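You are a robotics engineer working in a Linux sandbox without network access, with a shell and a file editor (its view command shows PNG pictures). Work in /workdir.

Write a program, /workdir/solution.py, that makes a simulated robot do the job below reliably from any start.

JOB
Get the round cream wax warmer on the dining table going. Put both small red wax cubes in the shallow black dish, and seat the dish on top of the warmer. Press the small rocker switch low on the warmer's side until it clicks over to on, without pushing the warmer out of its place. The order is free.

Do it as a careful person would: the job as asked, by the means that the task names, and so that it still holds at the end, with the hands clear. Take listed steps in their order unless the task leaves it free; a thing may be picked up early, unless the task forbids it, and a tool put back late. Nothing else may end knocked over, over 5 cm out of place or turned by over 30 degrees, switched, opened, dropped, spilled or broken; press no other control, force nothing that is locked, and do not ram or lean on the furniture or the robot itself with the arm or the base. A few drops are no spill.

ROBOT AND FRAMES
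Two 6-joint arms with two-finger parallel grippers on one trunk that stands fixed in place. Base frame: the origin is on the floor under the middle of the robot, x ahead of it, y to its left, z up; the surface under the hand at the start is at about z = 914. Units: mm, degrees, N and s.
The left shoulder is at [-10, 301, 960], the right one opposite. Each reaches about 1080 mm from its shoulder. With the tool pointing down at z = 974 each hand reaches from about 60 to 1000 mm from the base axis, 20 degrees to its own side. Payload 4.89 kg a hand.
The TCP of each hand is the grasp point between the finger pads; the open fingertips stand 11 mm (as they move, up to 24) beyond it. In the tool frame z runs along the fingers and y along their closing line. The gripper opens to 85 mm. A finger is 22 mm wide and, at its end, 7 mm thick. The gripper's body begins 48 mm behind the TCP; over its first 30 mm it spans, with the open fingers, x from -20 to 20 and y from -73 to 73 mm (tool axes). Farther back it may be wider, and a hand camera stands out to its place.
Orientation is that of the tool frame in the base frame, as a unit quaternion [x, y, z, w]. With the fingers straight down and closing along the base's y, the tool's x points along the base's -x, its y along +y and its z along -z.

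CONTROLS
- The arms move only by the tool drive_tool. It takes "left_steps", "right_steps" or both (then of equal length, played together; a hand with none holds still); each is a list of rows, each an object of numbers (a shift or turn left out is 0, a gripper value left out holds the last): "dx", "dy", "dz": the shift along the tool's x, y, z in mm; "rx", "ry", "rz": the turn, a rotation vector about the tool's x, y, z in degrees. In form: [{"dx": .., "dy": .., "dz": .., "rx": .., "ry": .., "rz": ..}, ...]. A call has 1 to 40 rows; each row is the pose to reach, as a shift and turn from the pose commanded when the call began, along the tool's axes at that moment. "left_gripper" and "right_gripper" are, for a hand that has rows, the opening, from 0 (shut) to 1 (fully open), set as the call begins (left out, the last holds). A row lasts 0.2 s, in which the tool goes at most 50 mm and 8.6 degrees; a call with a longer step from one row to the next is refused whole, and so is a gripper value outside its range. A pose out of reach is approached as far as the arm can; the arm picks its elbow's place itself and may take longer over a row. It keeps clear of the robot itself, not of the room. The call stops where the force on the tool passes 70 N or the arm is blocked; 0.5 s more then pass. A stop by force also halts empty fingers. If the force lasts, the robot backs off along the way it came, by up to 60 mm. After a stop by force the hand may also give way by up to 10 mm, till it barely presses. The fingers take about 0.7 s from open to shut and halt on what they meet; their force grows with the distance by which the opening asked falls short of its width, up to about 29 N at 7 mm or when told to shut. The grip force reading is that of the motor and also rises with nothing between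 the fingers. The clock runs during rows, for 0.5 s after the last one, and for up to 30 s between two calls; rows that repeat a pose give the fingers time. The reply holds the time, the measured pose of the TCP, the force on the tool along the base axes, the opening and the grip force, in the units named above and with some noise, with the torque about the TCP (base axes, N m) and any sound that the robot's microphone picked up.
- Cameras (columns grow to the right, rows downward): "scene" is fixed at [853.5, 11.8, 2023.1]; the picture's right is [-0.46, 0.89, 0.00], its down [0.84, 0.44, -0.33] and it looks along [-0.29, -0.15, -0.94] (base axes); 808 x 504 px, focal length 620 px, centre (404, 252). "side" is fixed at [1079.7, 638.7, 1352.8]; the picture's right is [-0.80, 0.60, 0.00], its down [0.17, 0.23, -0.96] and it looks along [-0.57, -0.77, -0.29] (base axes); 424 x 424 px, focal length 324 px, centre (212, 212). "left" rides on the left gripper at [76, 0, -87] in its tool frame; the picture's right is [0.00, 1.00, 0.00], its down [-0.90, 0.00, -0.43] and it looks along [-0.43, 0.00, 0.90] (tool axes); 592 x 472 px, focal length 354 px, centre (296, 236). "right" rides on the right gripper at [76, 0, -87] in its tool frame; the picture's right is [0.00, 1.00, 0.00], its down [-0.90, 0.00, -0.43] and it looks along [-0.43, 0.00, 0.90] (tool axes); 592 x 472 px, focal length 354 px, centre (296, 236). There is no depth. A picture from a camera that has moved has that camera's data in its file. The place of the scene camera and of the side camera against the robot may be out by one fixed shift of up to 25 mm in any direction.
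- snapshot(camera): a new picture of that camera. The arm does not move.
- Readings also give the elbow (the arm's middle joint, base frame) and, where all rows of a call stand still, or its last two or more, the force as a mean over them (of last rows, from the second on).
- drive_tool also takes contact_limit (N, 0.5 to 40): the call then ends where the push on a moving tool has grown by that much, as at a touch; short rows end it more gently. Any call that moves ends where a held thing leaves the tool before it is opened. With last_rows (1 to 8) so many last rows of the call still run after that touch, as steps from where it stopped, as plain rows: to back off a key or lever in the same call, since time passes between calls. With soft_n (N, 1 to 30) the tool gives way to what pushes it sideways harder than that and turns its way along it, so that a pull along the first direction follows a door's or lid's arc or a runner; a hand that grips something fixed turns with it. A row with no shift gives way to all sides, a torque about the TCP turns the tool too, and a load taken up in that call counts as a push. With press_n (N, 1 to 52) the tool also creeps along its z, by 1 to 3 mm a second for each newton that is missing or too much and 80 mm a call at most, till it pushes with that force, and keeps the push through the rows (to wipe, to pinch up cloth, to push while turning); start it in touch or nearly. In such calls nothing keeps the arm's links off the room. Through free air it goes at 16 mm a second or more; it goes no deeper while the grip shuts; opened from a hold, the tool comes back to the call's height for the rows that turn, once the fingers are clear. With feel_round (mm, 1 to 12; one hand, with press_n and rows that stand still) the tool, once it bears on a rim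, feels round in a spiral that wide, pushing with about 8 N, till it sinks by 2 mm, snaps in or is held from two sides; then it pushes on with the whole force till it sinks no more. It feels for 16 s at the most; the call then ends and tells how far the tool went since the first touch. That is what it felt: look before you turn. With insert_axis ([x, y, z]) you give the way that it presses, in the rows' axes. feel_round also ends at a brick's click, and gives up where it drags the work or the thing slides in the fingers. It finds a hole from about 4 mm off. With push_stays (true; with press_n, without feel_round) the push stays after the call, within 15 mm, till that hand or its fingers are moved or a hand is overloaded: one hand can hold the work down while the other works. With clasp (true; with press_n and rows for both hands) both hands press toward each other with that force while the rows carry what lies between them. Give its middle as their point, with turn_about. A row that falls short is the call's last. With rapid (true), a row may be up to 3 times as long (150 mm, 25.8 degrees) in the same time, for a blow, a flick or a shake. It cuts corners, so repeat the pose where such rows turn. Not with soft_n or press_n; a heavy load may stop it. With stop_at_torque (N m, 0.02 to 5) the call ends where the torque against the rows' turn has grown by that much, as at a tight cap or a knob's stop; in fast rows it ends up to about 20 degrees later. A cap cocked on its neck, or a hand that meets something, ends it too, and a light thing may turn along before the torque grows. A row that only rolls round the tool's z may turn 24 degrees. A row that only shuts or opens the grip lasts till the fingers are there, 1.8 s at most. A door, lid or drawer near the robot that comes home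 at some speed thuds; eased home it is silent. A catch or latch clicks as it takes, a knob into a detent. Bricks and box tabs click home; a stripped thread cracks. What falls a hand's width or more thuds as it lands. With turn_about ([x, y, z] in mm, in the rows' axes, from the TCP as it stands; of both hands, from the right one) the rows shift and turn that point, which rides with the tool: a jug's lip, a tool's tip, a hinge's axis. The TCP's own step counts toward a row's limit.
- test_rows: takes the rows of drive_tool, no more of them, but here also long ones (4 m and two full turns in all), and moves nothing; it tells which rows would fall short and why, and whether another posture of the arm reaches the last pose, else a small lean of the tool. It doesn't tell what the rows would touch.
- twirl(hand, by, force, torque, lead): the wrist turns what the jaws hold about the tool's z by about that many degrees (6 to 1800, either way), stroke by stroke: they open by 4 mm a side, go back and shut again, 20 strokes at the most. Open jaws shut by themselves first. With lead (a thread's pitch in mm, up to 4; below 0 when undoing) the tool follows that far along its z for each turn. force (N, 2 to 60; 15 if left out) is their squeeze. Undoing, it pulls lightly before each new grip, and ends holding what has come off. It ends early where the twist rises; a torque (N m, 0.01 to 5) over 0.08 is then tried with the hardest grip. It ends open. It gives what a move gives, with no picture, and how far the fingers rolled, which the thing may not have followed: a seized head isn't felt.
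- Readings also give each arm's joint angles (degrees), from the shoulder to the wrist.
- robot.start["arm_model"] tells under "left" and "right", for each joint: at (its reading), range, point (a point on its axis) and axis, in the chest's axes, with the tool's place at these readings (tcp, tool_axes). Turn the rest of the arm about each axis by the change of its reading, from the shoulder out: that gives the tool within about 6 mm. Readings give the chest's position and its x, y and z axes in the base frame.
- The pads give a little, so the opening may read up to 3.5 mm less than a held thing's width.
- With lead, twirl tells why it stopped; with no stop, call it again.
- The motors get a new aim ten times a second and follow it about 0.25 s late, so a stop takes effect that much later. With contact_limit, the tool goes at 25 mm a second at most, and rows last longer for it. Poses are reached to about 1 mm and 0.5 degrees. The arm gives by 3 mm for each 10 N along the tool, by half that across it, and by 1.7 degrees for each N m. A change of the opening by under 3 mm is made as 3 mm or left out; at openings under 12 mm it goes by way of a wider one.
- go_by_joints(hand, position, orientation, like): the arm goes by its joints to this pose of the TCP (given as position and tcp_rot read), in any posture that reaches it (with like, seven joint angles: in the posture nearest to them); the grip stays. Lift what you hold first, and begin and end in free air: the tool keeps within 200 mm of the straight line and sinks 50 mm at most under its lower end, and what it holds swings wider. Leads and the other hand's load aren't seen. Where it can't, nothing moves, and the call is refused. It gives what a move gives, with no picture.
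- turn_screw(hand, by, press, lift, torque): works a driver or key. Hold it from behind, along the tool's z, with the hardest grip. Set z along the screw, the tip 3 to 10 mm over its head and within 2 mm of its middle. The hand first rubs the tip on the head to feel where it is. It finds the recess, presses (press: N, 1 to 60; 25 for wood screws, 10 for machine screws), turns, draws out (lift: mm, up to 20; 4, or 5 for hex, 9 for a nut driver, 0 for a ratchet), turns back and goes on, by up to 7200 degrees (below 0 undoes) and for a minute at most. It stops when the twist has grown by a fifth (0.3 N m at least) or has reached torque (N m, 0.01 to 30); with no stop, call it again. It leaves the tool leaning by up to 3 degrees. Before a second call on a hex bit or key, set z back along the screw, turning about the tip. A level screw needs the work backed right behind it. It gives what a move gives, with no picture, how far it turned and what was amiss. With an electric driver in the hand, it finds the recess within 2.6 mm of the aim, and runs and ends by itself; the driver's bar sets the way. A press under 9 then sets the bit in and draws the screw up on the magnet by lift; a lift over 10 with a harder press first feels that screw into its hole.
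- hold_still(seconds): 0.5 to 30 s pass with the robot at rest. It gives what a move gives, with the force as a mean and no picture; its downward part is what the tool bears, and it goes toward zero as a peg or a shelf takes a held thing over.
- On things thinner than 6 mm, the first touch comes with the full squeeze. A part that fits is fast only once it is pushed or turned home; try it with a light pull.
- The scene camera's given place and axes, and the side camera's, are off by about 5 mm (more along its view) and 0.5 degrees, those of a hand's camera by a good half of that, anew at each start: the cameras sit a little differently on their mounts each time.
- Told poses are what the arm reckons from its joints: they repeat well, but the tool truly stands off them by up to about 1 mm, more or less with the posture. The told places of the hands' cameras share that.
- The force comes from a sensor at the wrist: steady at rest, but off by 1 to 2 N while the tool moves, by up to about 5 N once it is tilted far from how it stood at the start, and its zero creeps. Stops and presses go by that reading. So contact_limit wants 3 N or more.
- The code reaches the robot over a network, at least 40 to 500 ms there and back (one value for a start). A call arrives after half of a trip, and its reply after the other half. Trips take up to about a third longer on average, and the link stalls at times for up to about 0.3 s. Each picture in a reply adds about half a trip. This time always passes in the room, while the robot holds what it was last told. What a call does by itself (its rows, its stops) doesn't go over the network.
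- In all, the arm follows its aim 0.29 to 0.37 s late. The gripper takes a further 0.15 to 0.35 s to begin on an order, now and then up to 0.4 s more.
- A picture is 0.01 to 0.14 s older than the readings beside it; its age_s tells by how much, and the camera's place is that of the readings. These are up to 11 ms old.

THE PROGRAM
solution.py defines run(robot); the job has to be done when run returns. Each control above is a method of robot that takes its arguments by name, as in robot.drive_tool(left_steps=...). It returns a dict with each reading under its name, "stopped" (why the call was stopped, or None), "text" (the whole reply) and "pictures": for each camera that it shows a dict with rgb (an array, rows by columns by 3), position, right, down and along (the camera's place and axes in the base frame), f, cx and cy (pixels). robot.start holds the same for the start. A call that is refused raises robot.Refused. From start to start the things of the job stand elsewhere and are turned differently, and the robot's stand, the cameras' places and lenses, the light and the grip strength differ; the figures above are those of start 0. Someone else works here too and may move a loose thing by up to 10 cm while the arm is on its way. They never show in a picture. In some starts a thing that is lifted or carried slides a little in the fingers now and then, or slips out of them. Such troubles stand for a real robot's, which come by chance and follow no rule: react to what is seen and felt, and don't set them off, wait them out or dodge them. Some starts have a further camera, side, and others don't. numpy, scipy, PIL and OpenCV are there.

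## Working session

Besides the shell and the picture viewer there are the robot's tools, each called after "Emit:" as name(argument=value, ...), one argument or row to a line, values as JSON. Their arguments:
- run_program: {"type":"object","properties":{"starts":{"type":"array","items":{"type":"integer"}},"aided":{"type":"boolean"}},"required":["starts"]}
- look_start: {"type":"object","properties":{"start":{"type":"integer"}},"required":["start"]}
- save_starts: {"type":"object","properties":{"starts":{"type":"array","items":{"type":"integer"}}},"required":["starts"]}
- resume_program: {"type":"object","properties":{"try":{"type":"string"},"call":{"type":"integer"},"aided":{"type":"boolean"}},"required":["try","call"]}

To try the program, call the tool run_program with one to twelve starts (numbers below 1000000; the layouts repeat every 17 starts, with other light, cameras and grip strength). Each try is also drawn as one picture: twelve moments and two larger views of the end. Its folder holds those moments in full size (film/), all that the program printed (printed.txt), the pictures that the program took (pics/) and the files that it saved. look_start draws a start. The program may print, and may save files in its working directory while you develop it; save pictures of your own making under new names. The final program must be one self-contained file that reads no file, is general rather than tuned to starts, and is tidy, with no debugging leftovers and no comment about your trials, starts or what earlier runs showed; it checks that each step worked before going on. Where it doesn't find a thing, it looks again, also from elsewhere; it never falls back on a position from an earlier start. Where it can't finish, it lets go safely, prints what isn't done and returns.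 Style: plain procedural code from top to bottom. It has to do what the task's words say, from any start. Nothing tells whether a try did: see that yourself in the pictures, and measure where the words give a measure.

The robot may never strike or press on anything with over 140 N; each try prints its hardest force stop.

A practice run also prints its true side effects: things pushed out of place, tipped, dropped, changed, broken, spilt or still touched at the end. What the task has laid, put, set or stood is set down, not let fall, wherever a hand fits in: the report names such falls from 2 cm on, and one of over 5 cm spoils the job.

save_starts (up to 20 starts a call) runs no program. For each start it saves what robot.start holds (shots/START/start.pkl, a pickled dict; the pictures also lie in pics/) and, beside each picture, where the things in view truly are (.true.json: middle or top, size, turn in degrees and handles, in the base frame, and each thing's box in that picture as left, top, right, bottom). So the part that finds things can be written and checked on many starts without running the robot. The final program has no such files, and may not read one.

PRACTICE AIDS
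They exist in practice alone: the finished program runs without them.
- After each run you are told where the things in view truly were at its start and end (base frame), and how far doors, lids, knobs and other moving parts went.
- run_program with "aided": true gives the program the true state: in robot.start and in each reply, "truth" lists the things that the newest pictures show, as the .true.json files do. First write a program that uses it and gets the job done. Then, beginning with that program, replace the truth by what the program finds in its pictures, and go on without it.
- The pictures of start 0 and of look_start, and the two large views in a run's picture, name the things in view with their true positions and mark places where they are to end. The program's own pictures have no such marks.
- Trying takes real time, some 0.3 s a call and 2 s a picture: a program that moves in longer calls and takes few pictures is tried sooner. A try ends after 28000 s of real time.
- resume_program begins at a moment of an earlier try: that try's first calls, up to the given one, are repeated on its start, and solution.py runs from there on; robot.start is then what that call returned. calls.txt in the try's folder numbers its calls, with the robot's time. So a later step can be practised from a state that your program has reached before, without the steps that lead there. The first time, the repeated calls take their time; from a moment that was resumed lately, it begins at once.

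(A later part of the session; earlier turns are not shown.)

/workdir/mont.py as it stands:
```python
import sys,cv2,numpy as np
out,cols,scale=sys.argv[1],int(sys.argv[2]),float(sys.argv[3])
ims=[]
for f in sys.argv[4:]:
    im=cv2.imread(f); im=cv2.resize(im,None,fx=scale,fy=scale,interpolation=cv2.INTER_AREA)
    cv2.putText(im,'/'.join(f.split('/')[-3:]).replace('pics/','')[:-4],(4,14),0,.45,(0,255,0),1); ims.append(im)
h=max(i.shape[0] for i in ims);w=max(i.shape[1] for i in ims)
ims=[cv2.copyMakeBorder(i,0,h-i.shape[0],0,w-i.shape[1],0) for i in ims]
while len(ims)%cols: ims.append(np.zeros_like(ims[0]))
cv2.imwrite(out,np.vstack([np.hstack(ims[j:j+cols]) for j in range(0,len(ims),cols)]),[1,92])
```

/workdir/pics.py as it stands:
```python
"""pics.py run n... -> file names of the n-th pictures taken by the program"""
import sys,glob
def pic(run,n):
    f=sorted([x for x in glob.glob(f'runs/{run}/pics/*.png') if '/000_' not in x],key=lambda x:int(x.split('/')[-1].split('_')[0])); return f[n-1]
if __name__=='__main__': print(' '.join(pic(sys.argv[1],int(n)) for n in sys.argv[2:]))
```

Emit:
run_program(
  starts=[6,7,8,9,10,11,12,13,14,15,16],
  aided=true,
)

```text
start 6: the program ran to its end; ended at 134 s after 73 calls; force stops 0; side effects: none; picture: runs/014_start6/film.png
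truly, at the start (base frame, mm): wax cube middle [640.0, -99.0, 923.0], turned 152.0 degrees; wax dish middle [703.0, -200.0, 924.0], turned 113.0 degrees; wax cube middle [752.0, 142.0, 923.0], turned 25.0 degrees; wax warmer middle [900.0, -480.0, 1022.0], turned -170.0 degrees; wax warmer switch middle [839.0, -458.0, 1005.0], turned to -0.0 degrees (shut 0.0, open 40.0)
truly, at the end (base frame, mm): wax cube middle [893.0, -494.0, 1080.0], turned 68.0 degrees; wax dish middle [898.0, -479.0, 1077.0], turned -14.0 degrees; wax cube middle [906.0, -462.0, 1080.0], turned -112.0 degrees; wax warmer middle [900.0, -480.0, 1022.0], turned -170.0 degrees; wax warmer switch middle [838.0, -458.0, 1009.0], turned to 40.0 degrees (shut 0.0, open 40.0); pocket change tin lid middle [893.0, -475.0, 973.0], turned to -0.0 degrees (shut 0.0, open 108.0); pocket change tin middle [891.0, -475.0, 941.0], turned 90.0 degrees; wax warmer plug middle [820.0, -638.0, 1000.0], turned 180.0 degrees; wax warmer cord middle [887.0, -588.0, 960.0]
truly, parts that move: wax warmer switch turns from 0 (shut) to 40 (open) degrees: -0 at the start, -0 to 40 on the way, 40 at the end; pocket change tin lid turns from 0 (shut) to 108 (open) degrees: -0 at the start, -0 to -0 on the way, -0 at the end
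Done: the warmer is loaded and on.

start 7: the program ran to its end; ended at 217 s after 93 calls; force stops 0; side effects: none; picture: runs/014_start7/film.png
truly, at the start (base frame, mm): wax cube middle [608.0, 103.0, 923.0], turned -110.0 degrees; wax dish middle [535.0, -229.0, 924.0], turned 1.0 degrees; wax cube middle [885.0, 67.0, 923.0], turned -86.0 degrees; wax warmer middle [900.0, -430.0, 1022.0], turned -170.0 degrees
truly, at the end (base frame, mm): wax cube middle [904.0, -415.0, 1080.0], turned 172.0 degrees; wax dish middle [903.0, -430.0, 1077.0], turned -112.0 degrees; wax cube middle [899.0, -446.0, 1080.0], turned 178.0 degrees; wax warmer middle [902.0, -431.0, 1022.0], turned -170.0 degrees; wax warmer switch middle [840.0, -408.0, 1009.0], turned to 40.0 degrees (shut 0.0, open 40.0); pocket change tin lid middle [893.0, -425.0, 973.0], turned to -0.0 degrees (shut 0.0, open 108.0); pocket change tin middle [891.0, -425.0, 941.0], turned 90.0 degrees; wax warmer plug middle [820.0, -588.0, 1000.0], turned 180.0 degrees; wax warmer cord middle [887.0, -538.0, 961.0]
truly, parts that move: pocket change tin lid turns from 0 (shut) to 108 (open) degrees: -0 at the start, -0 to -0 on the way, -0 at the end; wax warmer switch turns from 0 (shut) to 40 (open) degrees: -0 at the start, -0 to 40 on the way, 40 at the end
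Setback: the cube slipped out of the fingers
Done: the warmer is loaded and on.

start 8: the program ran to its end; ended at 256 s after 115 calls; force stops 0; side effects: none; picture: runs/014_start8/film.png
truly, at the start (base frame, mm): wax cube middle [754.0, 163.0, 923.0], turned 82.0 degrees; wax dish middle [460.0, 105.0, 924.0], turned 69.0 degrees; wax cube middle [657.0, 63.0, 923.0], turned 62.0 degrees; wax warmer middle [900.0, -480.0, 1022.0], turned -170.0 degrees; wax warmer switch middle [839.0, -458.0, 1005.0], turned to -0.0 degrees (shut 0.0, open 40.0)
truly, at the end (base frame, mm): wax cube middle [911.0, -469.0, 1080.0], turned -53.0 degrees; wax dish middle [901.0, -478.0, 1077.0], turned -102.0 degrees; wax cube middle [889.0, -492.0, 1080.0], turned -40.0 degrees; wax warmer middle [902.0, -481.0, 1022.0], turned -171.0 degrees; wax warmer switch middle [841.0, -458.0, 1009.0], turned to 40.0 degrees (shut 0.0, open 40.0); pocket change tin lid middle [893.0, -475.0, 973.0], turned to -0.0 degrees (shut 0.0, open 108.0); pocket change tin middle [891.0, -475.0, 941.0], turned 90.0 degrees; wax warmer plug middle [820.0, -638.0, 1000.0], turned 180.0 degrees; wax warmer cord middle [887.0, -588.0, 960.0]
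truly, parts that move: wax warmer switch turns from 0 (shut) to 40 (open) degrees: -0 at the start, -0 to 40 on the way, 40 at the end; pocket change tin lid turns from 0 (shut) to 108 (open) degrees: -0 at the start, -0 to -0 on the way, -0 at the end
Done: the warmer is loaded and on.

start 9: the program ran to its end; ended at 154 s after 75 calls; force stops 0; side effects: none; picture: runs/014_start9/film.png
truly, at the start (base frame, mm): wax cube middle [691.0, -133.0, 923.0], turned 10.0 degrees; wax dish middle [529.0, -78.0, 924.0], turned 53.0 degrees; wax cube middle [827.0, 253.0, 923.0], turned -124.0 degrees; wax warmer middle [850.0, -480.0, 1022.0], turned -170.0 degrees; wax warmer switch middle [789.0, -458.0, 1005.0], turned to -0.0 degrees (shut 0.0, open 40.0); pocket change tin lid middle [843.0, -475.0, 973.0], turned to -0.0 degrees (shut 0.0, open 108.0); wax warmer plug middle [770.0, -638.0, 1000.0], turned 180.0 degrees; pocket change tin middle [841.0, -475.0, 941.0], turned 90.0 degrees
truly, at the end (base frame, mm): wax cube middle [871.0, -476.0, 1080.0], turned -89.0 degrees; wax dish middle [850.0, -479.0, 1077.0], turned -85.0 degrees; wax cube middle [852.0, -499.0, 1080.0], turned 138.0 degrees; wax warmer middle [850.0, -481.0, 1022.0], turned -170.0 degrees; wax warmer switch middle [788.0, -458.0, 1009.0], turned to 40.0 degrees (shut 0.0, open 40.0); pocket change tin lid middle [843.0, -475.0, 973.0], turned to -0.0 degrees (shut 0.0, open 108.0); pocket change tin middle [841.0, -475.0, 941.0], turned 90.0 degrees; wax warmer plug middle [770.0, -638.0, 1000.0], turned 180.0 degrees; wax warmer cord middle [837.0, -588.0, 960.0]
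truly, parts that move: wax warmer switch turns from 0 (shut) to 40 (open) degrees: -0 at the start, -0 to 40 on the way, 40 at the end; pocket change tin lid turns from 0 (shut) to 108 (open) degrees: -0 at the start, -0 to -0 on the way, -0 at the end
Done: the warmer is loaded and on.

start 10: the program ran to its end; ended at 195 s after 104 calls; force stops 0; side effects: none; picture: runs/014_start10/film.png
truly, at the start (base frame, mm): wax cube middle [764.0, 119.0, 923.0], turned -12.0 degrees; wax dish middle [798.0, -263.0, 924.0], turned -144.0 degrees; wax cube middle [917.0, 37.0, 923.0], turned -107.0 degrees; wax warmer middle [950.0, -430.0, 1022.0], turned -170.0 degrees; wax warmer switch middle [889.0, -408.0, 1005.0], turned to -0.0 degrees (shut 0.0, open 40.0)
truly, at the end (base frame, mm): wax cube middle [949.0, -445.0, 1080.0], turned 68.0 degrees; wax dish middle [954.0, -430.0, 1077.0], turned -88.0 degrees; wax cube middle [960.0, -415.0, 1080.0], turned -21.0 degrees; wax warmer middle [951.0, -431.0, 1022.0], turned -171.0 degrees; wax warmer switch middle [890.0, -407.0, 1009.0], turned to 40.0 degrees (shut 0.0, open 40.0); pocket change tin lid middle [943.0, -425.0, 973.0], turned to -0.0 degrees (shut 0.0, open 108.0); pocket change tin middle [942.0, -425.0, 941.0], turned 90.0 degrees; wax warmer plug middle [870.0, -588.0, 1000.0], turned 180.0 degrees; wax warmer cord middle [937.0, -539.0, 960.0]; pillar candle middle [1150.0, -262.0, 959.0], turned 90.0 degrees
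truly, parts that move: wax warmer switch turns from 0 (shut) to 40 (open) degrees: -0 at the start, -0 to 40 on the way, 40 at the end; pocket change tin lid turns from 0 (shut) to 108 (open) degrees: -0 at the start, -0 to -0 on the way, -0 at the end
Setback: the cube slipped out of the fingers
Done: the warmer is loaded and on.

start 11: the program ran to its end; ended at 147 s after 80 calls; force stops 0; side effects: harm booked: melted (wax warmer, law home: 0 to 0.2301); picture: runs/014_start11/film.png
truly, at the start (base frame, mm): wax cube middle [601.0, -46.0, 923.0], turned 34.0 degrees; wax dish middle [619.0, -218.0, 924.0], turned -150.0 degrees; wax cube middle [761.0, -23.0, 923.0], turned -52.0 degrees; wax warmer middle [900.0, -480.0, 1022.0], turned -170.0 degrees
truly, at the end (base frame, mm): wax cube middle [892.0, -493.0, 1080.0], turned 59.0 degrees; wax dish middle [901.0, -480.0, 1077.0], turned -121.0 degrees; wax cube middle [909.0, -465.0, 1080.0], turned -30.0 degrees; wax warmer middle [901.0, -480.0, 1022.0], turned -171.0 degrees; wax warmer switch middle [839.0, -457.0, 1009.0], turned to 40.0 degrees (shut 0.0, open 40.0); pocket change tin lid middle [893.0, -475.0, 973.0], turned to -0.0 degrees (shut 0.0, open 108.0); pocket change tin middle [892.0, -475.0, 941.0], turned 90.0 degrees; wax warmer plug middle [820.0, -638.0, 1000.0], turned -180.0 degrees; wax warmer cord middle [887.0, -588.0, 960.0]; pillar candle middle [1100.0, -302.0, 959.0], turned 90.0 degrees
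truly, parts that move: pocket change tin lid turns from 0 (shut) to 108 (open) degrees: -0 at the start, -0 to -0 on the way, -0 at the end; wax warmer switch turns from 0 (shut) to 40 (open) degrees: -0 at the start, -0 to 40 on the way, 40 at the end
Setback: the switch did not stay on
Done: the warmer is loaded and on.

start 12: the program ran to its end; ended at 489 s after 227 calls; force stops 0; side effects: none; picture: runs/014_start12/film.png
truly, at the start (base frame, mm): wax cube middle [591.0, -30.0, 923.0], turned 63.0 degrees; wax dish middle [865.0, -273.0, 924.0], turned -153.0 degrees; wax cube middle [760.0, -177.0, 923.0], turned -77.0 degrees; wax warmer middle [950.0, -480.0, 1022.0], turned -170.0 degrees; wax warmer switch middle [889.0, -458.0, 1005.0], turned to -0.0 degrees (shut 0.0, open 40.0)
truly, at the end (base frame, mm): wax cube middle [955.0, -463.0, 1080.0], turned 83.0 degrees; wax dish middle [951.0, -480.0, 1077.0], turned -89.0 degrees; wax cube middle [948.0, -493.0, 1080.0], turned -1.0 degrees; wax warmer middle [951.0, -481.0, 1022.0], turned -171.0 degrees; wax warmer switch middle [890.0, -458.0, 1009.0], turned to 40.0 degrees (shut 0.0, open 40.0); pocket change tin lid middle [943.0, -475.0, 973.0], turned to -0.0 degrees (shut 0.0, open 108.0); pocket change tin middle [941.0, -475.0, 941.0], turned 90.0 degrees; wax warmer plug middle [870.0, -638.0, 1000.0], turned 180.0 degrees; wax warmer cord middle [937.0, -589.0, 960.0]
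truly, parts that move: wax warmer switch turns from 0 (shut) to 40 (open) degrees: -0 at the start, -0 to 40 on the way, 40 at the end; pocket change tin lid turns from 0 (shut) to 108 (open) degrees: -0 at the start, -0 to -0 on the way, -0 at the end
Setback: the right arm has no clear way
Setback: the dish keeps needing more work
Done: the warmer is loaded and on.

start 13: the program ran to its end; ended at 171 s after 89 calls; force stops 0; side effects: none; picture: runs/014_start13/film.png
truly, at the start (base frame, mm): wax cube middle [640.0, 165.0, 923.0], turned -25.0 degrees; wax dish middle [765.0, -190.0, 924.0], turned -124.0 degrees; wax cube middle [763.0, 15.0, 923.0], turned 134.0 degrees; wax warmer middle [900.0, -430.0, 1022.0], turned -170.0 degrees; wax warmer switch middle [839.0, -408.0, 1005.0], turned to -0.0 degrees (shut 0.0, open 40.0); wax warmer plug middle [820.0, -588.0, 1000.0], turned 180.0 degrees
truly, at the end (base frame, mm): wax cube middle [906.0, -418.0, 1080.0], turned -29.0 degrees; wax dish middle [900.0, -432.0, 1077.0], turned -93.0 degrees; wax cube middle [891.0, -446.0, 1080.0], turned 151.0 degrees; wax warmer middle [900.0, -431.0, 1022.0], turned -171.0 degrees; wax warmer switch middle [839.0, -408.0, 1009.0], turned to 40.0 degrees (shut 0.0, open 40.0); pocket change tin lid middle [893.0, -425.0, 973.0], turned to -0.0 degrees (shut 0.0, open 108.0); pocket change tin middle [891.0, -425.0, 941.0], turned 90.0 degrees; wax warmer plug middle [820.0, -588.0, 1000.0], turned 180.0 degrees; wax warmer cord middle [886.0, -539.0, 960.0]; pillar candle middle [1100.0, -326.0, 959.0], turned 90.0 degrees
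truly, parts that move: wax warmer switch turns from 0 (shut) to 40 (open) degrees: -0 at the start, -0 to 40 on the way, 40 at the end; pocket change tin lid turns from 0 (shut) to 108 (open) degrees: -0 at the start, -0 to -0 on the way, -0 at the end
Setback: the cube slipped out of the fingers
Done: the warmer is loaded and on.

start 14: the program ran to its end; ended at 211 s after 88 calls; force stops 0; side effects: none; picture: runs/014_start14/film.png
truly, at the start (base frame, mm): wax cube middle [695.0, 16.0, 923.0], turned -9.0 degrees; wax dish middle [931.0, 67.0, 924.0], turned 163.0 degrees; wax cube middle [897.0, -154.0, 923.0], turned 142.0 degrees; wax warmer middle [950.0, -430.0, 1022.0], turned -170.0 degrees
truly, at the end (base frame, mm): wax cube middle [961.0, -415.0, 1080.0], turned -116.0 degrees; wax dish middle [953.0, -431.0, 1077.0], turned 58.0 degrees; wax cube middle [948.0, -446.0, 1080.0], turned 79.0 degrees; wax warmer middle [951.0, -431.0, 1022.0], turned -171.0 degrees; wax warmer switch middle [890.0, -408.0, 1009.0], turned to 40.0 degrees (shut 0.0, open 40.0); pocket change tin lid middle [943.0, -425.0, 973.0], turned to -0.0 degrees (shut 0.0, open 108.0); pocket change tin middle [941.0, -425.0, 941.0], turned 90.0 degrees; wax warmer plug middle [870.0, -588.0, 1000.0], turned -180.0 degrees; wax warmer cord middle [937.0, -539.0, 960.0]
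truly, parts that move: pocket change tin lid turns from 0 (shut) to 108 (open) degrees: -0 at the start, -0 to -0 on the way, -0 at the end; wax warmer switch turns from 0 (shut) to 40 (open) degrees: -0 at the start, -0 to 40 on the way, 40 at the end
Done: the warmer is loaded and on.

start 15: the program ran to its end; ended at 168 s after 75 calls; force stops 0; side effects: none; picture: runs/014_start15/film.png
truly, at the start (base frame, mm): wax cube middle [694.0, 274.0, 923.0], turned -130.0 degrees; wax dish middle [667.0, -96.0, 924.0], turned 164.0 degrees; wax cube middle [763.0, 123.0, 923.0], turned 70.0 degrees; wax warmer middle [900.0, -430.0, 1022.0], turned -170.0 degrees; wax warmer switch middle [839.0, -408.0, 1005.0], turned to -0.0 degrees (shut 0.0, open 40.0)
truly, at the end (base frame, mm): wax cube middle [894.0, -446.0, 1080.0], turned 158.0 degrees; wax dish middle [901.0, -430.0, 1077.0], turned 82.0 degrees; wax cube middle [906.0, -417.0, 1080.0], turned -22.0 degrees; wax warmer middle [901.0, -430.0, 1022.0], turned -171.0 degrees; wax warmer switch middle [840.0, -407.0, 1009.0], turned to 39.7 degrees (shut 0.0, open 40.0); pocket change tin lid middle [893.0, -425.0, 973.0], turned to -0.0 degrees (shut 0.0, open 108.0); pocket change tin middle [892.0, -425.0, 941.0], turned 90.0 degrees; wax warmer plug middle [820.0, -588.0, 1000.0], turned 180.0 degrees; wax warmer cord middle [887.0, -538.0, 960.0]
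truly, parts that move: wax warmer switch turns from 0 (shut) to 40 (open) degrees: -0 at the start, -0 to 39.7 on the way, 39.7 at the end; pocket change tin lid turns from 0 (shut) to 108 (open) degrees: -0 at the start, -0 to -0 on the way, -0 at the end
Done: the warmer is loaded and on.

start 16: the program ran to its end; ended at 195 s after 98 calls; force stops 0; side effects: none; picture: runs/014_start16/film.png
truly, at the start (base frame, mm): wax cube middle [467.0, -50.0, 923.0], turned -97.0 degrees; wax dish middle [774.0, -276.0, 924.0], turned 112.0 degrees; wax cube middle [641.0, -272.0, 923.0], turned -128.0 degrees; wax warmer middle [900.0, -430.0, 1022.0], turned -170.0 degrees; wax warmer switch middle [839.0, -408.0, 1005.0], turned to -0.0 degrees (shut 0.0, open 40.0); wax warmer plug middle [820.0, -588.0, 1000.0], turned -180.0 degrees
truly, at the end (base frame, mm): wax cube middle [906.0, -407.0, 1080.0], turned 161.0 degrees; wax dish middle [898.0, -426.0, 1077.0], turned -5.0 degrees; wax cube middle [893.0, -438.0, 1080.0], turned 159.0 degrees; wax warmer middle [901.0, -430.0, 1022.0], turned -170.0 degrees; wax warmer switch middle [840.0, -408.0, 1009.0], turned to 40.0 degrees (shut 0.0, open 40.0); pocket change tin lid middle [894.0, -425.0, 973.0], turned to -0.0 degrees (shut 0.0, open 108.0); pocket change tin middle [892.0, -425.0, 941.0], turned 90.0 degrees; wax warmer plug middle [820.0, -588.0, 1000.0], turned -180.0 degrees; wax warmer cord middle [887.0, -538.0, 960.0]; pillar candle middle [1100.0, -322.0, 959.0], turned 90.0 degrees
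truly, parts that move: wax warmer switch turns from 0 (shut) to 40 (open) degrees: -0 at the start, -0 to 40 on the way, 40 at the end; pocket change tin lid turns from 0 (shut) to 108 (open) degrees: -0 at the start, -0 to -0 on the way, -0 at the end
Done: the warmer is loaded and on.
```

```bash
cd /workdir && awk '/>switch_on/{n++} n>=1' runs/014_start11/log.txt | grep -v truth | cut -c1-170; echo; echo ==== 12; grep -E '^>|^!!|PIC|find_dish|find_cubes|truth' runs/014_start12/log.txt | cut -c1-190 | head -130
```

```text
>switch_on
  >locate_switch
    #61 t=115.1 R n=9 at [ 793.  -361.6 1097.3] F [ 0.6  1.1 -1.3] op 85.2   
    #62 PIC 20 right
    #63 t=118.5 R n=12 at [ 741.3 -457.9 1097.8] F [ 0.2  1.1 -2.5] op 85.2   
    #64 PIC 21 right
     find_switch -> <pivot=[ 844.7 -458.9 1006.4] azimuth=158.73 angle=-20.00 score=0.82> (0.19s)
    #65 t=120.8 R n=6 at [ 787.2 -436.3 1051.7] F [ 0.   0.9 -2.4] op 85.2   
    #66 PIC 22 right
     find_switch -> <pivot=[ 844.7 -458.9 1006.7] azimuth=158.66 angle=-20.00 score=0.76> (0.23s)
   locate_switch -> <pivot=[ 844.7 -458.9 1006.7] azimuth=158.66 angle=-20.00 score=0.76> (0.54s)
  #67 t=123.0 R n=5 at [ 789.4 -437.2 1008.1] F [ 0.1  1.2 -3. ] op 15.5   
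  #68 t=127.5 R n=19 at [ 816.7 -447.5 1008. ] F [-0.7  0.9 -2.9] op 15.5 c  
  #69 t=129.3 R n=2 at [ 816.6 -447.5 1007.9] F [-0.4  0.8 -2.6] op 5.5   
  #70 t=131.6 R n=8 at [ 823.8 -451.2 1027.3] F [ 0.3  0.9 -2.4] op 5.5   click
  #71 t=133.4 R n=2 at [ 824.  -451.1 1028.6] F [-0.1  0.6 -1.2] op 46.0   
  #72 t=135.7 R n=8 at [ 757.7 -424.7 1111. ] F [ 0.4  0.7 -2.3] op 84.8   
  #73 PIC 23 right
   find_switch -> <pivot=[ 855.1 -521.4 1008.7] azimuth=222.87 angle=-20.00 score=0.64> (0.10s)
!! Setback: the switch did not stay on
>let_go
  #74 t=138.0 R n=5 at [ 739.  -417.4 1133.7] F [ 0.7  0.5 -1.7] op 84.8 c  
>switch_on
  >locate_switch
    #75 t=140.7 R n=9 at [ 792.5 -360.8 1098. ] F [ 0.1  1.3 -1.4] op 84.8   
    #76 PIC 24 right
    #77 t=144.2 R n=13 at [ 741.1 -458.  1097.4] F [-0.1  0.4 -2.1] op 84.8   
    #78 PIC 25 right
     find_switch -> <pivot=[ 844.6 -458.5 1005.9] azimuth=158.34 angle=20.00 score=0.64> (0.16s)
    #79 t=146.6 R n=6 at [ 787.7 -435.1 1051.2] F [-0.2  0.8 -2.5] op 84.8   
    #80 PIC 26 right
     find_switch -> <pivot=[ 844.6 -458.5 1006.2] azimuth=158.35 angle=20.00 score=0.62> (0.24s)
   locate_switch -> <pivot=[ 844.6 -458.5 1006.2] azimuth=158.35 angle=20.00 score=0.62> (0.52s)
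!! Done: the warmer is loaded and on.

==== 12
   truth: cube [591, -30, 923] z[914, 932] y63; dish [865, -273, 924] z[914, 934] y-153; cube [760, -177, 923] z[914, 932] y-77; warmer [950, -480, 1022] z[977, 1067] y-170; warmer switch [8
>locate_warmer
  #3 PIC 1 scene
  #5 PIC 2 right
>locate_dish
  #7 PIC 3 right
   find_dish -> [ 865.6 -273.5  914. ] (0.03s)
   find_cubes -> [] (0.00s)
   find_cubes -> [] (0.01s)
>locate_cube
  #9 PIC 4 right
   find_cubes -> [<place=[ 760.1 -177.   914. ] yaw=14.00 score=0.98>] (0.13s)
>take_cube
  #11 PIC 5 right
   find_cubes -> [<place=[ 759.6 -177.5  914. ] yaw=12.00 score=0.89>] (0.10s)
  #14 PIC 6 right
   find_cubes -> [<place=[ 758.8 -177.5  914. ] yaw=14.00 score=0.93>] (0.06s)
       truth: cube [760, -177, 923] z[914, 932] y-78
       truth: cube [760, -177, 955] z[946, 964] y-78
>put_in_dish
!! Setback: the right arm has no clear way
>let_go
         truth: cube [701, -119, 949] z[940, 958] y-65
         truth: cube [701, -119, 923] z[914, 932] y-65
>locate_dish
  #22 PIC 7 right
   find_dish -> [ 863.8 -272.5  914. ] (0.03s)
   find_cubes -> [] (0.00s)
   find_cubes -> [] (0.01s)
>locate_cube
  #24 PIC 8 right
   find_cubes -> [<place=[ 700.6 -119.3  914. ] yaw=25.00 score=0.94>, <place=[591.4 -30.5 914. ] yaw=63.00 score=0.77>] (0.18s)
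>take_cube
     truth: cube [732, -183, 923] z[914, 932] y-65
  #26 PIC 9 right
   find_cubes -> [<place=[ 730.9 -182.8  914. ] yaw=25.00 score=0.90>] (0.14s)
  #28 PIC 10 right
   find_cubes -> [<place=[ 731.4 -183.3  914. ] yaw=24.00 score=0.90>] (0.11s)
  #31 PIC 11 right
   find_cubes -> [<place=[ 730.6 -183.8  914. ] yaw=25.00 score=0.93>] (0.06s)
       truth: cube [732, -182, 923] z[914, 932] y-67
       truth: cube [732, -182, 955] z[946, 964] y-67
>put_in_dish
     truth: cube [907, -260, 1006] z[997, 1015] y-75
  #35 PIC 12 right
     truth: cube [907, -260, 1007] z[997, 1016] y-75
   find_dish -> [ 864.1 -272.9  914. ] (0.03s)
   find_cubes -> [] (0.00s)
   find_cubes -> [] (0.01s)
       truth: cube [851, -276, 953] z[944, 962] y-76
       truth: cube [851, -275, 927] z[918, 936] y-75
  #38 PIC 13 right
   find_dish -> [ 864.5 -273.9  914. ] (0.01s)
>locate_dish
  #42 PIC 14 right
   find_dish -> [ 863.7 -272.6  914. ] (0.03s)
   find_cubes -> [<place=[ 850.9 -275.6  918. ] yaw=14.00 score=0.95>] (0.10s)
   find_cubes -> [<place=[ 852.2 -275.1  914. ] yaw=14.00 score=0.93>] (0.14s)
>locate_cube
  #44 PIC 15 right
   find_cubes -> [<place=[591.6 -30.  914. ] yaw=63.00 score=0.98>] (0.11s)
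>take_cube
  #46 PIC 16 right
   find_cubes -> [<place=[590.4 -31.  914. ] yaw=62.00 score=0.87>] (0.13s)
  #49 PIC 17 right
   find_cubes -> [<place=[590.1 -31.5 914. ] yaw=63.00 score=0.89>] (0.10s)
       truth: cube [591, -30, 923] z[914, 932] y62
       truth: cube [591, -30, 955] z[946, 964] y62
>put_in_dish
     truth: cube [908, -261, 1005] z[996, 1015] y15
  #53 PIC 18 right
     truth: cube [908, -260, 1005] z[996, 1015] y15
   find_dish -> [ 864.  -272.3  914. ] (0.04s)
   find_cubes -> [<place=[ 850.5 -275.6  918. ] yaw=15.00 score=0.95>] (0.12s)
   find_cubes -> [<place=[ 851.  -275.3  914. ] yaw=15.00 score=0.93>] (0.14s)
       truth: cube [880, -268, 954] z[945, 963] y15
       truth: cube [880, -268, 927] z[918, 936] y15
  #56 PIC 19 right
   find_dish -> [ 864.4 -274.   914. ] (0.01s)
>locate_dish
  #60 PIC 20 right
   find_dish -> [ 865.7 -274.8  914. ] (0.04s)
   find_cubes -> [<place=[ 850.9 -275.6  918. ] yaw=15.00 score=0.88>, <place=[ 880.9 -268.1  918. ] yaw=14.00 score=0.70>] (0.18s)
   find_cubes -> [<place=[ 852.2 -275.3  914. ] yaw=14.00 score=0.87>, <place=[ 882.7 -267.6  914. ] yaw=15.00 score=0.74>] (0.22s)
>take_dish
  #62 PIC 21 right
   find_dish -> [ 864.6 -273.1  914. ] (0.03s)
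   find_cubes -> [<place=[ 850.3 -275.4  918. ] yaw=15.00 score=0.62>] (0.21s)
   find_cubes -> [<place=[ 852.8 -272.9  914. ] yaw=14.00 score=0.68>, <place=[ 892.1 -262.4  914. ] yaw=18.00 score=0.50>] (0.26s)
  #66 PIC 22 right
   find_dish -> [ 864.3 -272.7  914. ] (0.01s)
       truth: cube [881, -268, 930] z[920, 940] y16; dish [865, -273, 927] z[912, 943] y-153; cube [851, -276, 930] z[920, 940] y-75
       truth: cube [881, -268, 963] z[952, 973] y16; dish [865, -273, 960] z[945, 975] y-153; cube [851, -276, 963] z[953, 973] y-75
>seat_dish
       truth: cube [901, -319, 1109] z[1099, 1119] y28; dish [887, -327, 1106] z[1091, 1121] y-140; cube [874, -333, 1109] z[1099, 1119] y-62
       truth: cube [940, -417, 1110] z[1100, 1120] y53; dish [931, -431, 1108] z[1092, 1123] y-115; cube [921, -442, 1110] z[1100, 1121] y-37
       truth: cube [956, -465, 1108] z[1098, 1119] y66; dish [950, -480, 1106] z[1091, 1121] y-103; cube [943, -493, 1109] z[1099, 1119] y-25
       truth: cube [956, -465, 1083] z[1073, 1093] y66; dish [950, -480, 1080] z[1065, 1095] y-103; cube [942, -493, 1083] z[1073, 1093] y-25
  #73 PIC 23 right
   find_dish -> [ 958.8 -479.4 1066.6] (0.01s)
       truth: cube [946, -467, 1109] z[1099, 1119] y66; dish [940, -482, 1106] z[1091, 1122] y-103; cube [933, -495, 1109] z[1099, 1119] y-25
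       truth: cube [947, -467, 1083] z[1073, 1093] y66; dish [941, -482, 1080] z[1065, 1096] y-103; cube [933, -495, 1083] z[1073, 1093] y-25
  #76 PIC 24 right
   find_dish -> [ 950.2 -481.1 1066.6] (0.01s)
       truth: cube [947, -466, 1080] z[1071, 1089] y66; dish [940, -482, 1077] z[1067, 1087] y-103; cube [933, -495, 1080] z[1071, 1089] y-25
>locate_dish
  #80 PIC 25 right
   find_dish -> [ 939.3 -482.2 1066.6] (0.02s)
   find_cubes -> [<place=[ 932.8 -494.9 1070.6] yaw=65.00 score=0.83>, <place=[ 946.6 -466.7 1070.6] yaw=66.00 score=0.83>] (0.22s)
>take_dish
  #82 PIC 26 right
   find_dish -> [ 939.1 -481.7 1066.6] (0.02s)
   find_cubes -> [<place=[ 932.9 -495.2 1070.6] yaw=65.00 score=0.67>, <place=[ 947.1 -466.7 1070.6] yaw=64.00 score=0.54>] (0.19s)
  #85 PIC 27 right
   find_dish -> [ 937.4 -484.1 1066.6] (0.01s)
       truth: cube [946, -466, 1083] z[1073, 1093] y67; dish [940, -481, 1080] z[1065, 1096] y-103; cube [932, -495, 1083] z[1073, 1093] y-24
       truth: cube [946, -466, 1116] z[1105, 1126] y67; dish [939, -481, 1113] z[1098, 1128] y-103; cube [932, -494, 1116] z[1106, 1126] y-24
>seat_dish
       truth: cube [956, -466, 1109] z[1099, 1120] y67; dish [950, -482, 1107] z[1091, 1123] y-103; cube [943, -495, 1110] z[1100, 1120] y-24
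       truth: cube [957, -466, 1083] z[1072, 1093] y67; dish [950, -481, 1080] z[1065, 1095] y-103; cube [943, -494, 1083] z[1073, 1093] y-24
  #90 PIC 28 right
   find_dish -> [ 958.2 -480.7 1066.6] (0.01s)
       truth: cube [947, -467, 1109] z[1099, 1119] y67; dish [941, -483, 1106] z[1091, 1122] y-103; cube [934, -496, 1109] z[1099, 1119] y-24; warmer [950, -481, 1022] z[977, 1067] y-170
       truth: cube [948, -467, 1083] z[1072, 1093] y67; cube [934, -495, 1083] z[1073, 1093] y-24
  #93 PIC 29 right
   find_dish -> [ 950.  -481.9 1066.5] (0.01s)
       truth: cube [948, -468, 1080] z[1071, 1089] y66; dish [941, -482, 1077] z[1067, 1087] y-103; cube [934, -496, 1080] z[1071, 1089] y-25
>locate_dish
  #97 PIC 30 right
   find_dish -> [ 940.5 -483.  1066.5] (0.02s)
```

```bash
cd /workdir && grep -E '^ *>|#|!!|cheap' runs/014_start12/log.txt | sed -n '28,42p' | cut -c1-200; grep -A4 '>grip' runs/01[34]*/log.txt | grep -E 'op [3-9]\.[0-9] ' -A1 | grep -v '^--' | sed 's/runs.//; s/log.txt//; s/cube \[[^;]*;//g' | cut -c1-170 | awk 'NR%4==1||NR%4==2'; grep -B3 -A3 'slipped' runs/014*/log.txt | cut -c1-240; python mont.py /tmp/m.jpg 3 1.0 $(python pics.py 014_start12 20 21 22 23 25) $(python pics.py 014_start11 23)
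```

```text
>put_in_dish
   cheapest -> [right, [ 850.8 -277.5  944.7   15.    -0.4   -0.1]] (0.00s)
!! Setback: the right arm has no clear way
>let_go
  >set_aside
     cheapest -> [right, [ 700.6 -119.7  940.7   25.1   -0.4   -0.1]] (0.00s)
    >lower
      #17 t=33.1 R n=7 at [ 700.7 -119.2  967. ] F [-0.2 -0.2 -0.6] op 24.1   
      #18 t=37.6 R n=22 at [ 700.2 -119.8  941. ] F [ 0.  -0.2  0.4] op 24.1 c stopped in row 19 (right hand): the force on the tool changed by as much as was asked; the 
    >release
      #19 t=39.3 R n=2 at [ 700.2 -119.8  941. ] F [0.4 0.1 0. ] op 32.8   
      #20 t=41.0 R n=4 at [ 700.5 -119.8  986.3] F [ 0.3 -0.2 -0.7] op 32.8   
>locate_dish
   cheapest -> [right, [ 880.4 -270.8 1034.    10.3    0.     0. ]] (0.00s)
  #21 t=44.1 R n=11 at [ 880.7 -270.6 1033.2] F [ 0.4 -0.5 -0.3] op 85.0   
013_start2/-    #51 t=96.6 R n=2 at [ 701.4 -154.5  943.4] F [-0.7 -0.6 -0.6] op 6.8   
013_start2/-       truth:  dish [678, -115, 925] z[914, 936] y91; cube [664, -124, 927] z[918, 937] y-59
013_start3/-    #49 t=95.0 R n=2 at [464.9 -68.1 943.7] F [-0.9 -0.1  1.6] op 5.2   
013_start3/-       truth:  dish [437, -32, 924] z[914, 935] y151; cube [449, -21, 927] z[918, 936] y43
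013_start3/-    #60 t=112.1 R n=4 at [467.2 -67.6 975.6] F [-0.1 -0.5 -1.2] op 3.6   
013_start3/-       truth:  dish [438, -33, 957] z[945, 970] y148; cube [450, -21, 960] z[951, 970] y40
013_start3/-    #71 t=130.8 R n=4 at [ 473.7 -107.   976.1] F [-0.4 -0.9 -1.1] op 7.2   
013_start3/-       truth:  dish [473, -61, 958] z[946, 970] y128; cube [488, -50, 961] z[951, 970] y21
013_start4/-    #15 t=34.1 L n=4 at [776.8 203.4 975.8] F [ 0.2 -0.2 -0.7] op 4.0   
013_start4/-       truth: dish [787, 159, 958] z[945, 970] y-99
013_start4/-    #65 t=133.9 R n=4 at [681.1  81.6 976.1] F [-0.4  0.1 -1.7] op 5.6   
013_start4/-       truth:  dish [705, 121, 958] z[946, 970] y-96; cube [695, 128, 961] z[951, 970] y-128
013_start5/-    #73 t=132.9 R n=4 at [669.5 -17.  976.8] F [ 0.   0.6 -1. ] op 4.0   
013_start5/-       truth:  dish [694, 22, 958] z[946, 971] y79; cube [708, 11, 961] z[951, 970] y144
014_start10/-    #79 t=144.5 R n=4 at [ 790.7 -216.   976.4] F [-0.7  0.3 -1. ] op 6.4   
014_start10/-       truth:  dish [799, -262, 958] z[946, 969] y-143; cube [815, -257, 960] z[951, 969] y-73
014_start11/-    #50 t=86.6 R n=4 at [ 596.  -177.3  976.6] F [ 0.6  0.7 -0.8] op 3.2   
014_start11/-       truth:  dish [619, -217, 959] z[945, 972] y-150; cube [633, -208, 961] z[951, 971] y-60
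014_start12/-    #68 t=130.9 R n=4 at [ 856.9 -227.8  976.1] F [ 0.7 -0.9 -2.2] op 6.5   
014_start12/-       truth:  dish [865, -273, 960] z[945, 975] y-153; cube [851, -276, 963] z[953, 973] y-75
014_start12/-    #87 t=175.7 R n=4 at [ 899.1 -458.3 1129.2] F [ 0.7 -0.9 -1.6] op 6.5   
014_start12/-       truth:  dish [939, -481, 1113] z[1098, 1128] y-103; cube [932, -494, 1116] z[1106, 1126] y-24
014_start12/-    #104 t=214.5 R n=4 at [ 899.5 -459.6 1128.4] F [ 1.2 -0.1 -1.9] op 6.5   
014_start12/-       truth:  dish [940, -482, 1112] z[1098, 1127] y-104; cube [931, -495, 1115] z[1105, 1125] y-25
014_start12/-    #121 t=252.8 R n=4 at [ 900.8 -459.  1129. ] F [ 0.1 -0.4 -2.1] op 6.5   
014_start12/-       truth:  dish [941, -482, 1113] z[1098, 1128] y-104; cube [933, -495, 1116] z[1106, 1126] y-24
014_start12/-    #138 t=291.5 R n=4 at [ 900.1 -458.4 1128.4] F [ 0.  -0.6 -2.7] op 6.5   
014_start12/-       truth:  dish [940, -482, 1112] z[1098, 1127] y-105; cube [932, -495, 1115] z[1105, 1125] y-24
014_start12/-    #155 t=329.5 R n=4 at [ 904.9 -452.9 1129.1] F [ 0.5 -1.  -2.3] op 5.8   
014_start12/-       truth: dish [942, -481, 1113] z[1098, 1127] y-102; cube [934, -494, 1115] z[1105, 1125] y-21
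014_start12/-    #172 t=366.9 R n=4 at [ 896.8 -474.3 1128.4] F [ 0.5 -0.5 -2.2] op 5.8   
014_start12/-       truth:  dish [942, -483, 1112] z[1098, 1126] y-92; cube [938, -497, 1114] z[1104, 1125] y-9
014_start12/-    #189 t=405.3 R n=4 at [ 909.4 -443.5 1129.2] F [ 0.3 -0.4 -2.2] op 6.5   
014_start12/-       truth:  dish [945, -473, 1113] z[1098, 1128] y-113; cube [936, -485, 1116] z[1106, 1126] y-29
014_start12/-    #207 t=446.0 R n=4 at [ 905.1 -451.6 1128.5] F [ 0.5  0.1 -2.6] op 5.8   
014_start12/-       truth:  dish [942, -479, 1111] z[1099, 1124] y-99; cube [937, -491, 1114] z[1104, 1124] y-11
014_start13/-    #63 t=115.5 R n=4 at [ 741.5 -149.9  975.3] F [ 0.3  0.2 -1.7] op 6.4   
014_start13/-       truth:  dish [765, -189, 956] z[945, 967] y-123; cube [751, -196, 959] z[950, 968] y121
014_start14/-    #15 t=39.8 L n=4 at [914.4 111.9 976.3] F [-0.1  0.4 -0.5] op 3.4   
014_start14/-       truth: dish [930, 69, 958] z[946, 971] y164
014_start14/-    #65 t=149.8 R n=4 at [692.4  75.2 975.9] F [-0.3  0.1 -1.2] op 6.8   
014_start14/-       truth:  dish [699, 121, 958] z[946, 970] y158; cube [716, 119, 961] z[951, 970] y180
014_start15/-    #52 t=114.1 R n=4 at [ 644.2 -136.   976.4] F [ 0.7 -0.3 -0.2] op 6.9   
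014_start15/-       truth:  dish [668, -96, 957] z[946, 968] y163; cube [656, -89, 960] z[951, 969] y59
014_start16/-    #56 t=102.6 R n=4 at [ 766.6 -321.   976.3] F [-1.   0.5  0.7] op 6.5   
014_start16/-       truth:  dish [775, -275, 960] z[944, 975] y111; cube [790, -275, 963] z[952, 973] y-91
014_start16/-    #75 t=146.1 R n=4 at [ 849.2 -423.1 1129.5] F [-0.1  0.6 -0.8] op 4.8   
014_start16/-       truth:  dish [895, -421, 1112] z[1099, 1126] y15; cube [894, -434, 1115] z[1105, 1125] y178
014_start6/-    #50 t=84.6 R n=4 at [ 712.6 -245.1  975.4] F [ 0.2 -0.9 -1.3] op 5.6   
014_start6/-       truth:  dish [703, -200, 955] z[944, 965] y114; cube [685, -205, 957] z[948, 966] y17
014_start7/-    #67 t=149.8 R n=4 at [ 542.4 -274.7  976. ] F [ 0.4  0.7 -0.8] op 6.0   
014_start7/-       truth:  dish [534, -230, 957] z[946, 969] y3; cube [549, -227, 960] z[951, 970] y-66
014_start8/-    #52 t=113.7 R n=4 at [476.9  61.7 976.1] F [ 0.2 -0.3 -2.1] op 6.1   
014_start8/-       truth:  dish [462, 106, 959] z[945, 973] y66; cube [477, 116, 962] z[952, 972] y128
014_start8/-    #72 t=162.8 R n=4 at [ 851.3 -466.4 1129.2] F [-0.3  1.  -1.3] op 6.1   
014_start8/-       truth:  dish [897, -472, 1113] z[1099, 1127] y-73; cube [892, -490, 1115] z[1106, 1125] y-10
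014_start8/-    #92 t=206.6 R n=4 at [ 853.1 -456.6 1127.3] F [-0.6  1.5 -1.2] op 7.2   
014_start8/-       truth:  dish [896, -472, 1110] z[1098, 1122] y-92; cube [886, -488, 1113] z[1104, 1122] y-30
014_start9/-    #52 t=101.9 R n=4 at [ 545.1 -120.8  975.3] F [-0.5  0.7 -0.3] op 4.4   
014_start9/-       truth:  dish [528, -79, 955] z[943, 966] y55; cube [545, -75, 957] z[948, 967] y-73
runs/014_start10/log.txt-   cheapest -> [right, [ 779.3 -268.4  946.1   15.    11.5    0. ]] (0.00s)
runs/014_start10/log.txt-  #50 t=95.9 R n=23 at [763.   98.4 978.9] F [ 0.  -0.4 -0.1] op 0.0  stopped in row 4 (right hand): the held thing left the tool; the commanded pose is now the 
runs/014_start10/log.txt-     truth: cube [764, 117, 923] z[914, 932] y-11
runs/014_start10/log.txt:!! Setback: the cube slipped out of the fingers
runs/014_start10/log.txt->let_go
runs/014_start10/log.txt-  #51 t=97.8 R n=6 at [ 757.2   99.7 1007.8] F [ 0.4 -0.8 -0.5] op 0.0 c  
runs/014_start10/log.txt->locate_dish
--
runs/014_start13/log.txt-   cheapest -> [right, [ 778.  -181.1  944.8   30.     0.2   -0.3]] (0.00s)
runs/014_start13/log.txt-  #35 t=67.5 R n=22 at [701.3  39.7 992.4] F [ 0.4 -0.4  0.4] op 0.0  stopped in row 9 (right hand): the held thing left the tool; the commanded pose is now the 
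runs/014_start13/log.txt-     truth: cube [676, 91, 923] z[914, 932] y-33
runs/014_start13/log.txt:!! Setback: the cube slipped out of the fingers
runs/014_start13/log.txt->let_go
runs/014_start13/log.txt-  #36 t=69.5 R n=6 at [ 701.    39.6 1022.7] F [-0.1 -0.1  0.1] op 0.0 c  
runs/014_start13/log.txt->locate_dish
--
runs/014_start7/log.txt-   cheapest -> [left, [ 544.6 -225.7  946.1   15.    12.1    0.1]] (0.00s)
runs/014_start7/log.txt-  #38 t=87.6 L n=26 at [ 659.9 -130.4 1011.9] F [ 0.5 -1.  -0.2] op 0.0  stopped in row 16 (left hand): the held thing left the tool; the commanded pose is now the 
runs/014_start7/log.txt-     truth: cube [708, -88, 923] z[914, 932] y-79
runs/014_start7/log.txt:!! Setback: the cube slipped out of the fingers
runs/014_start7/log.txt->let_go
runs/014_start7/log.txt-  #39 t=89.8 L n=5 at [ 653.7 -131.8 1041.2] F [ 0.8 -1.2 -0.1] op 0.0 c  
runs/014_start7/log.txt->locate_dish
```

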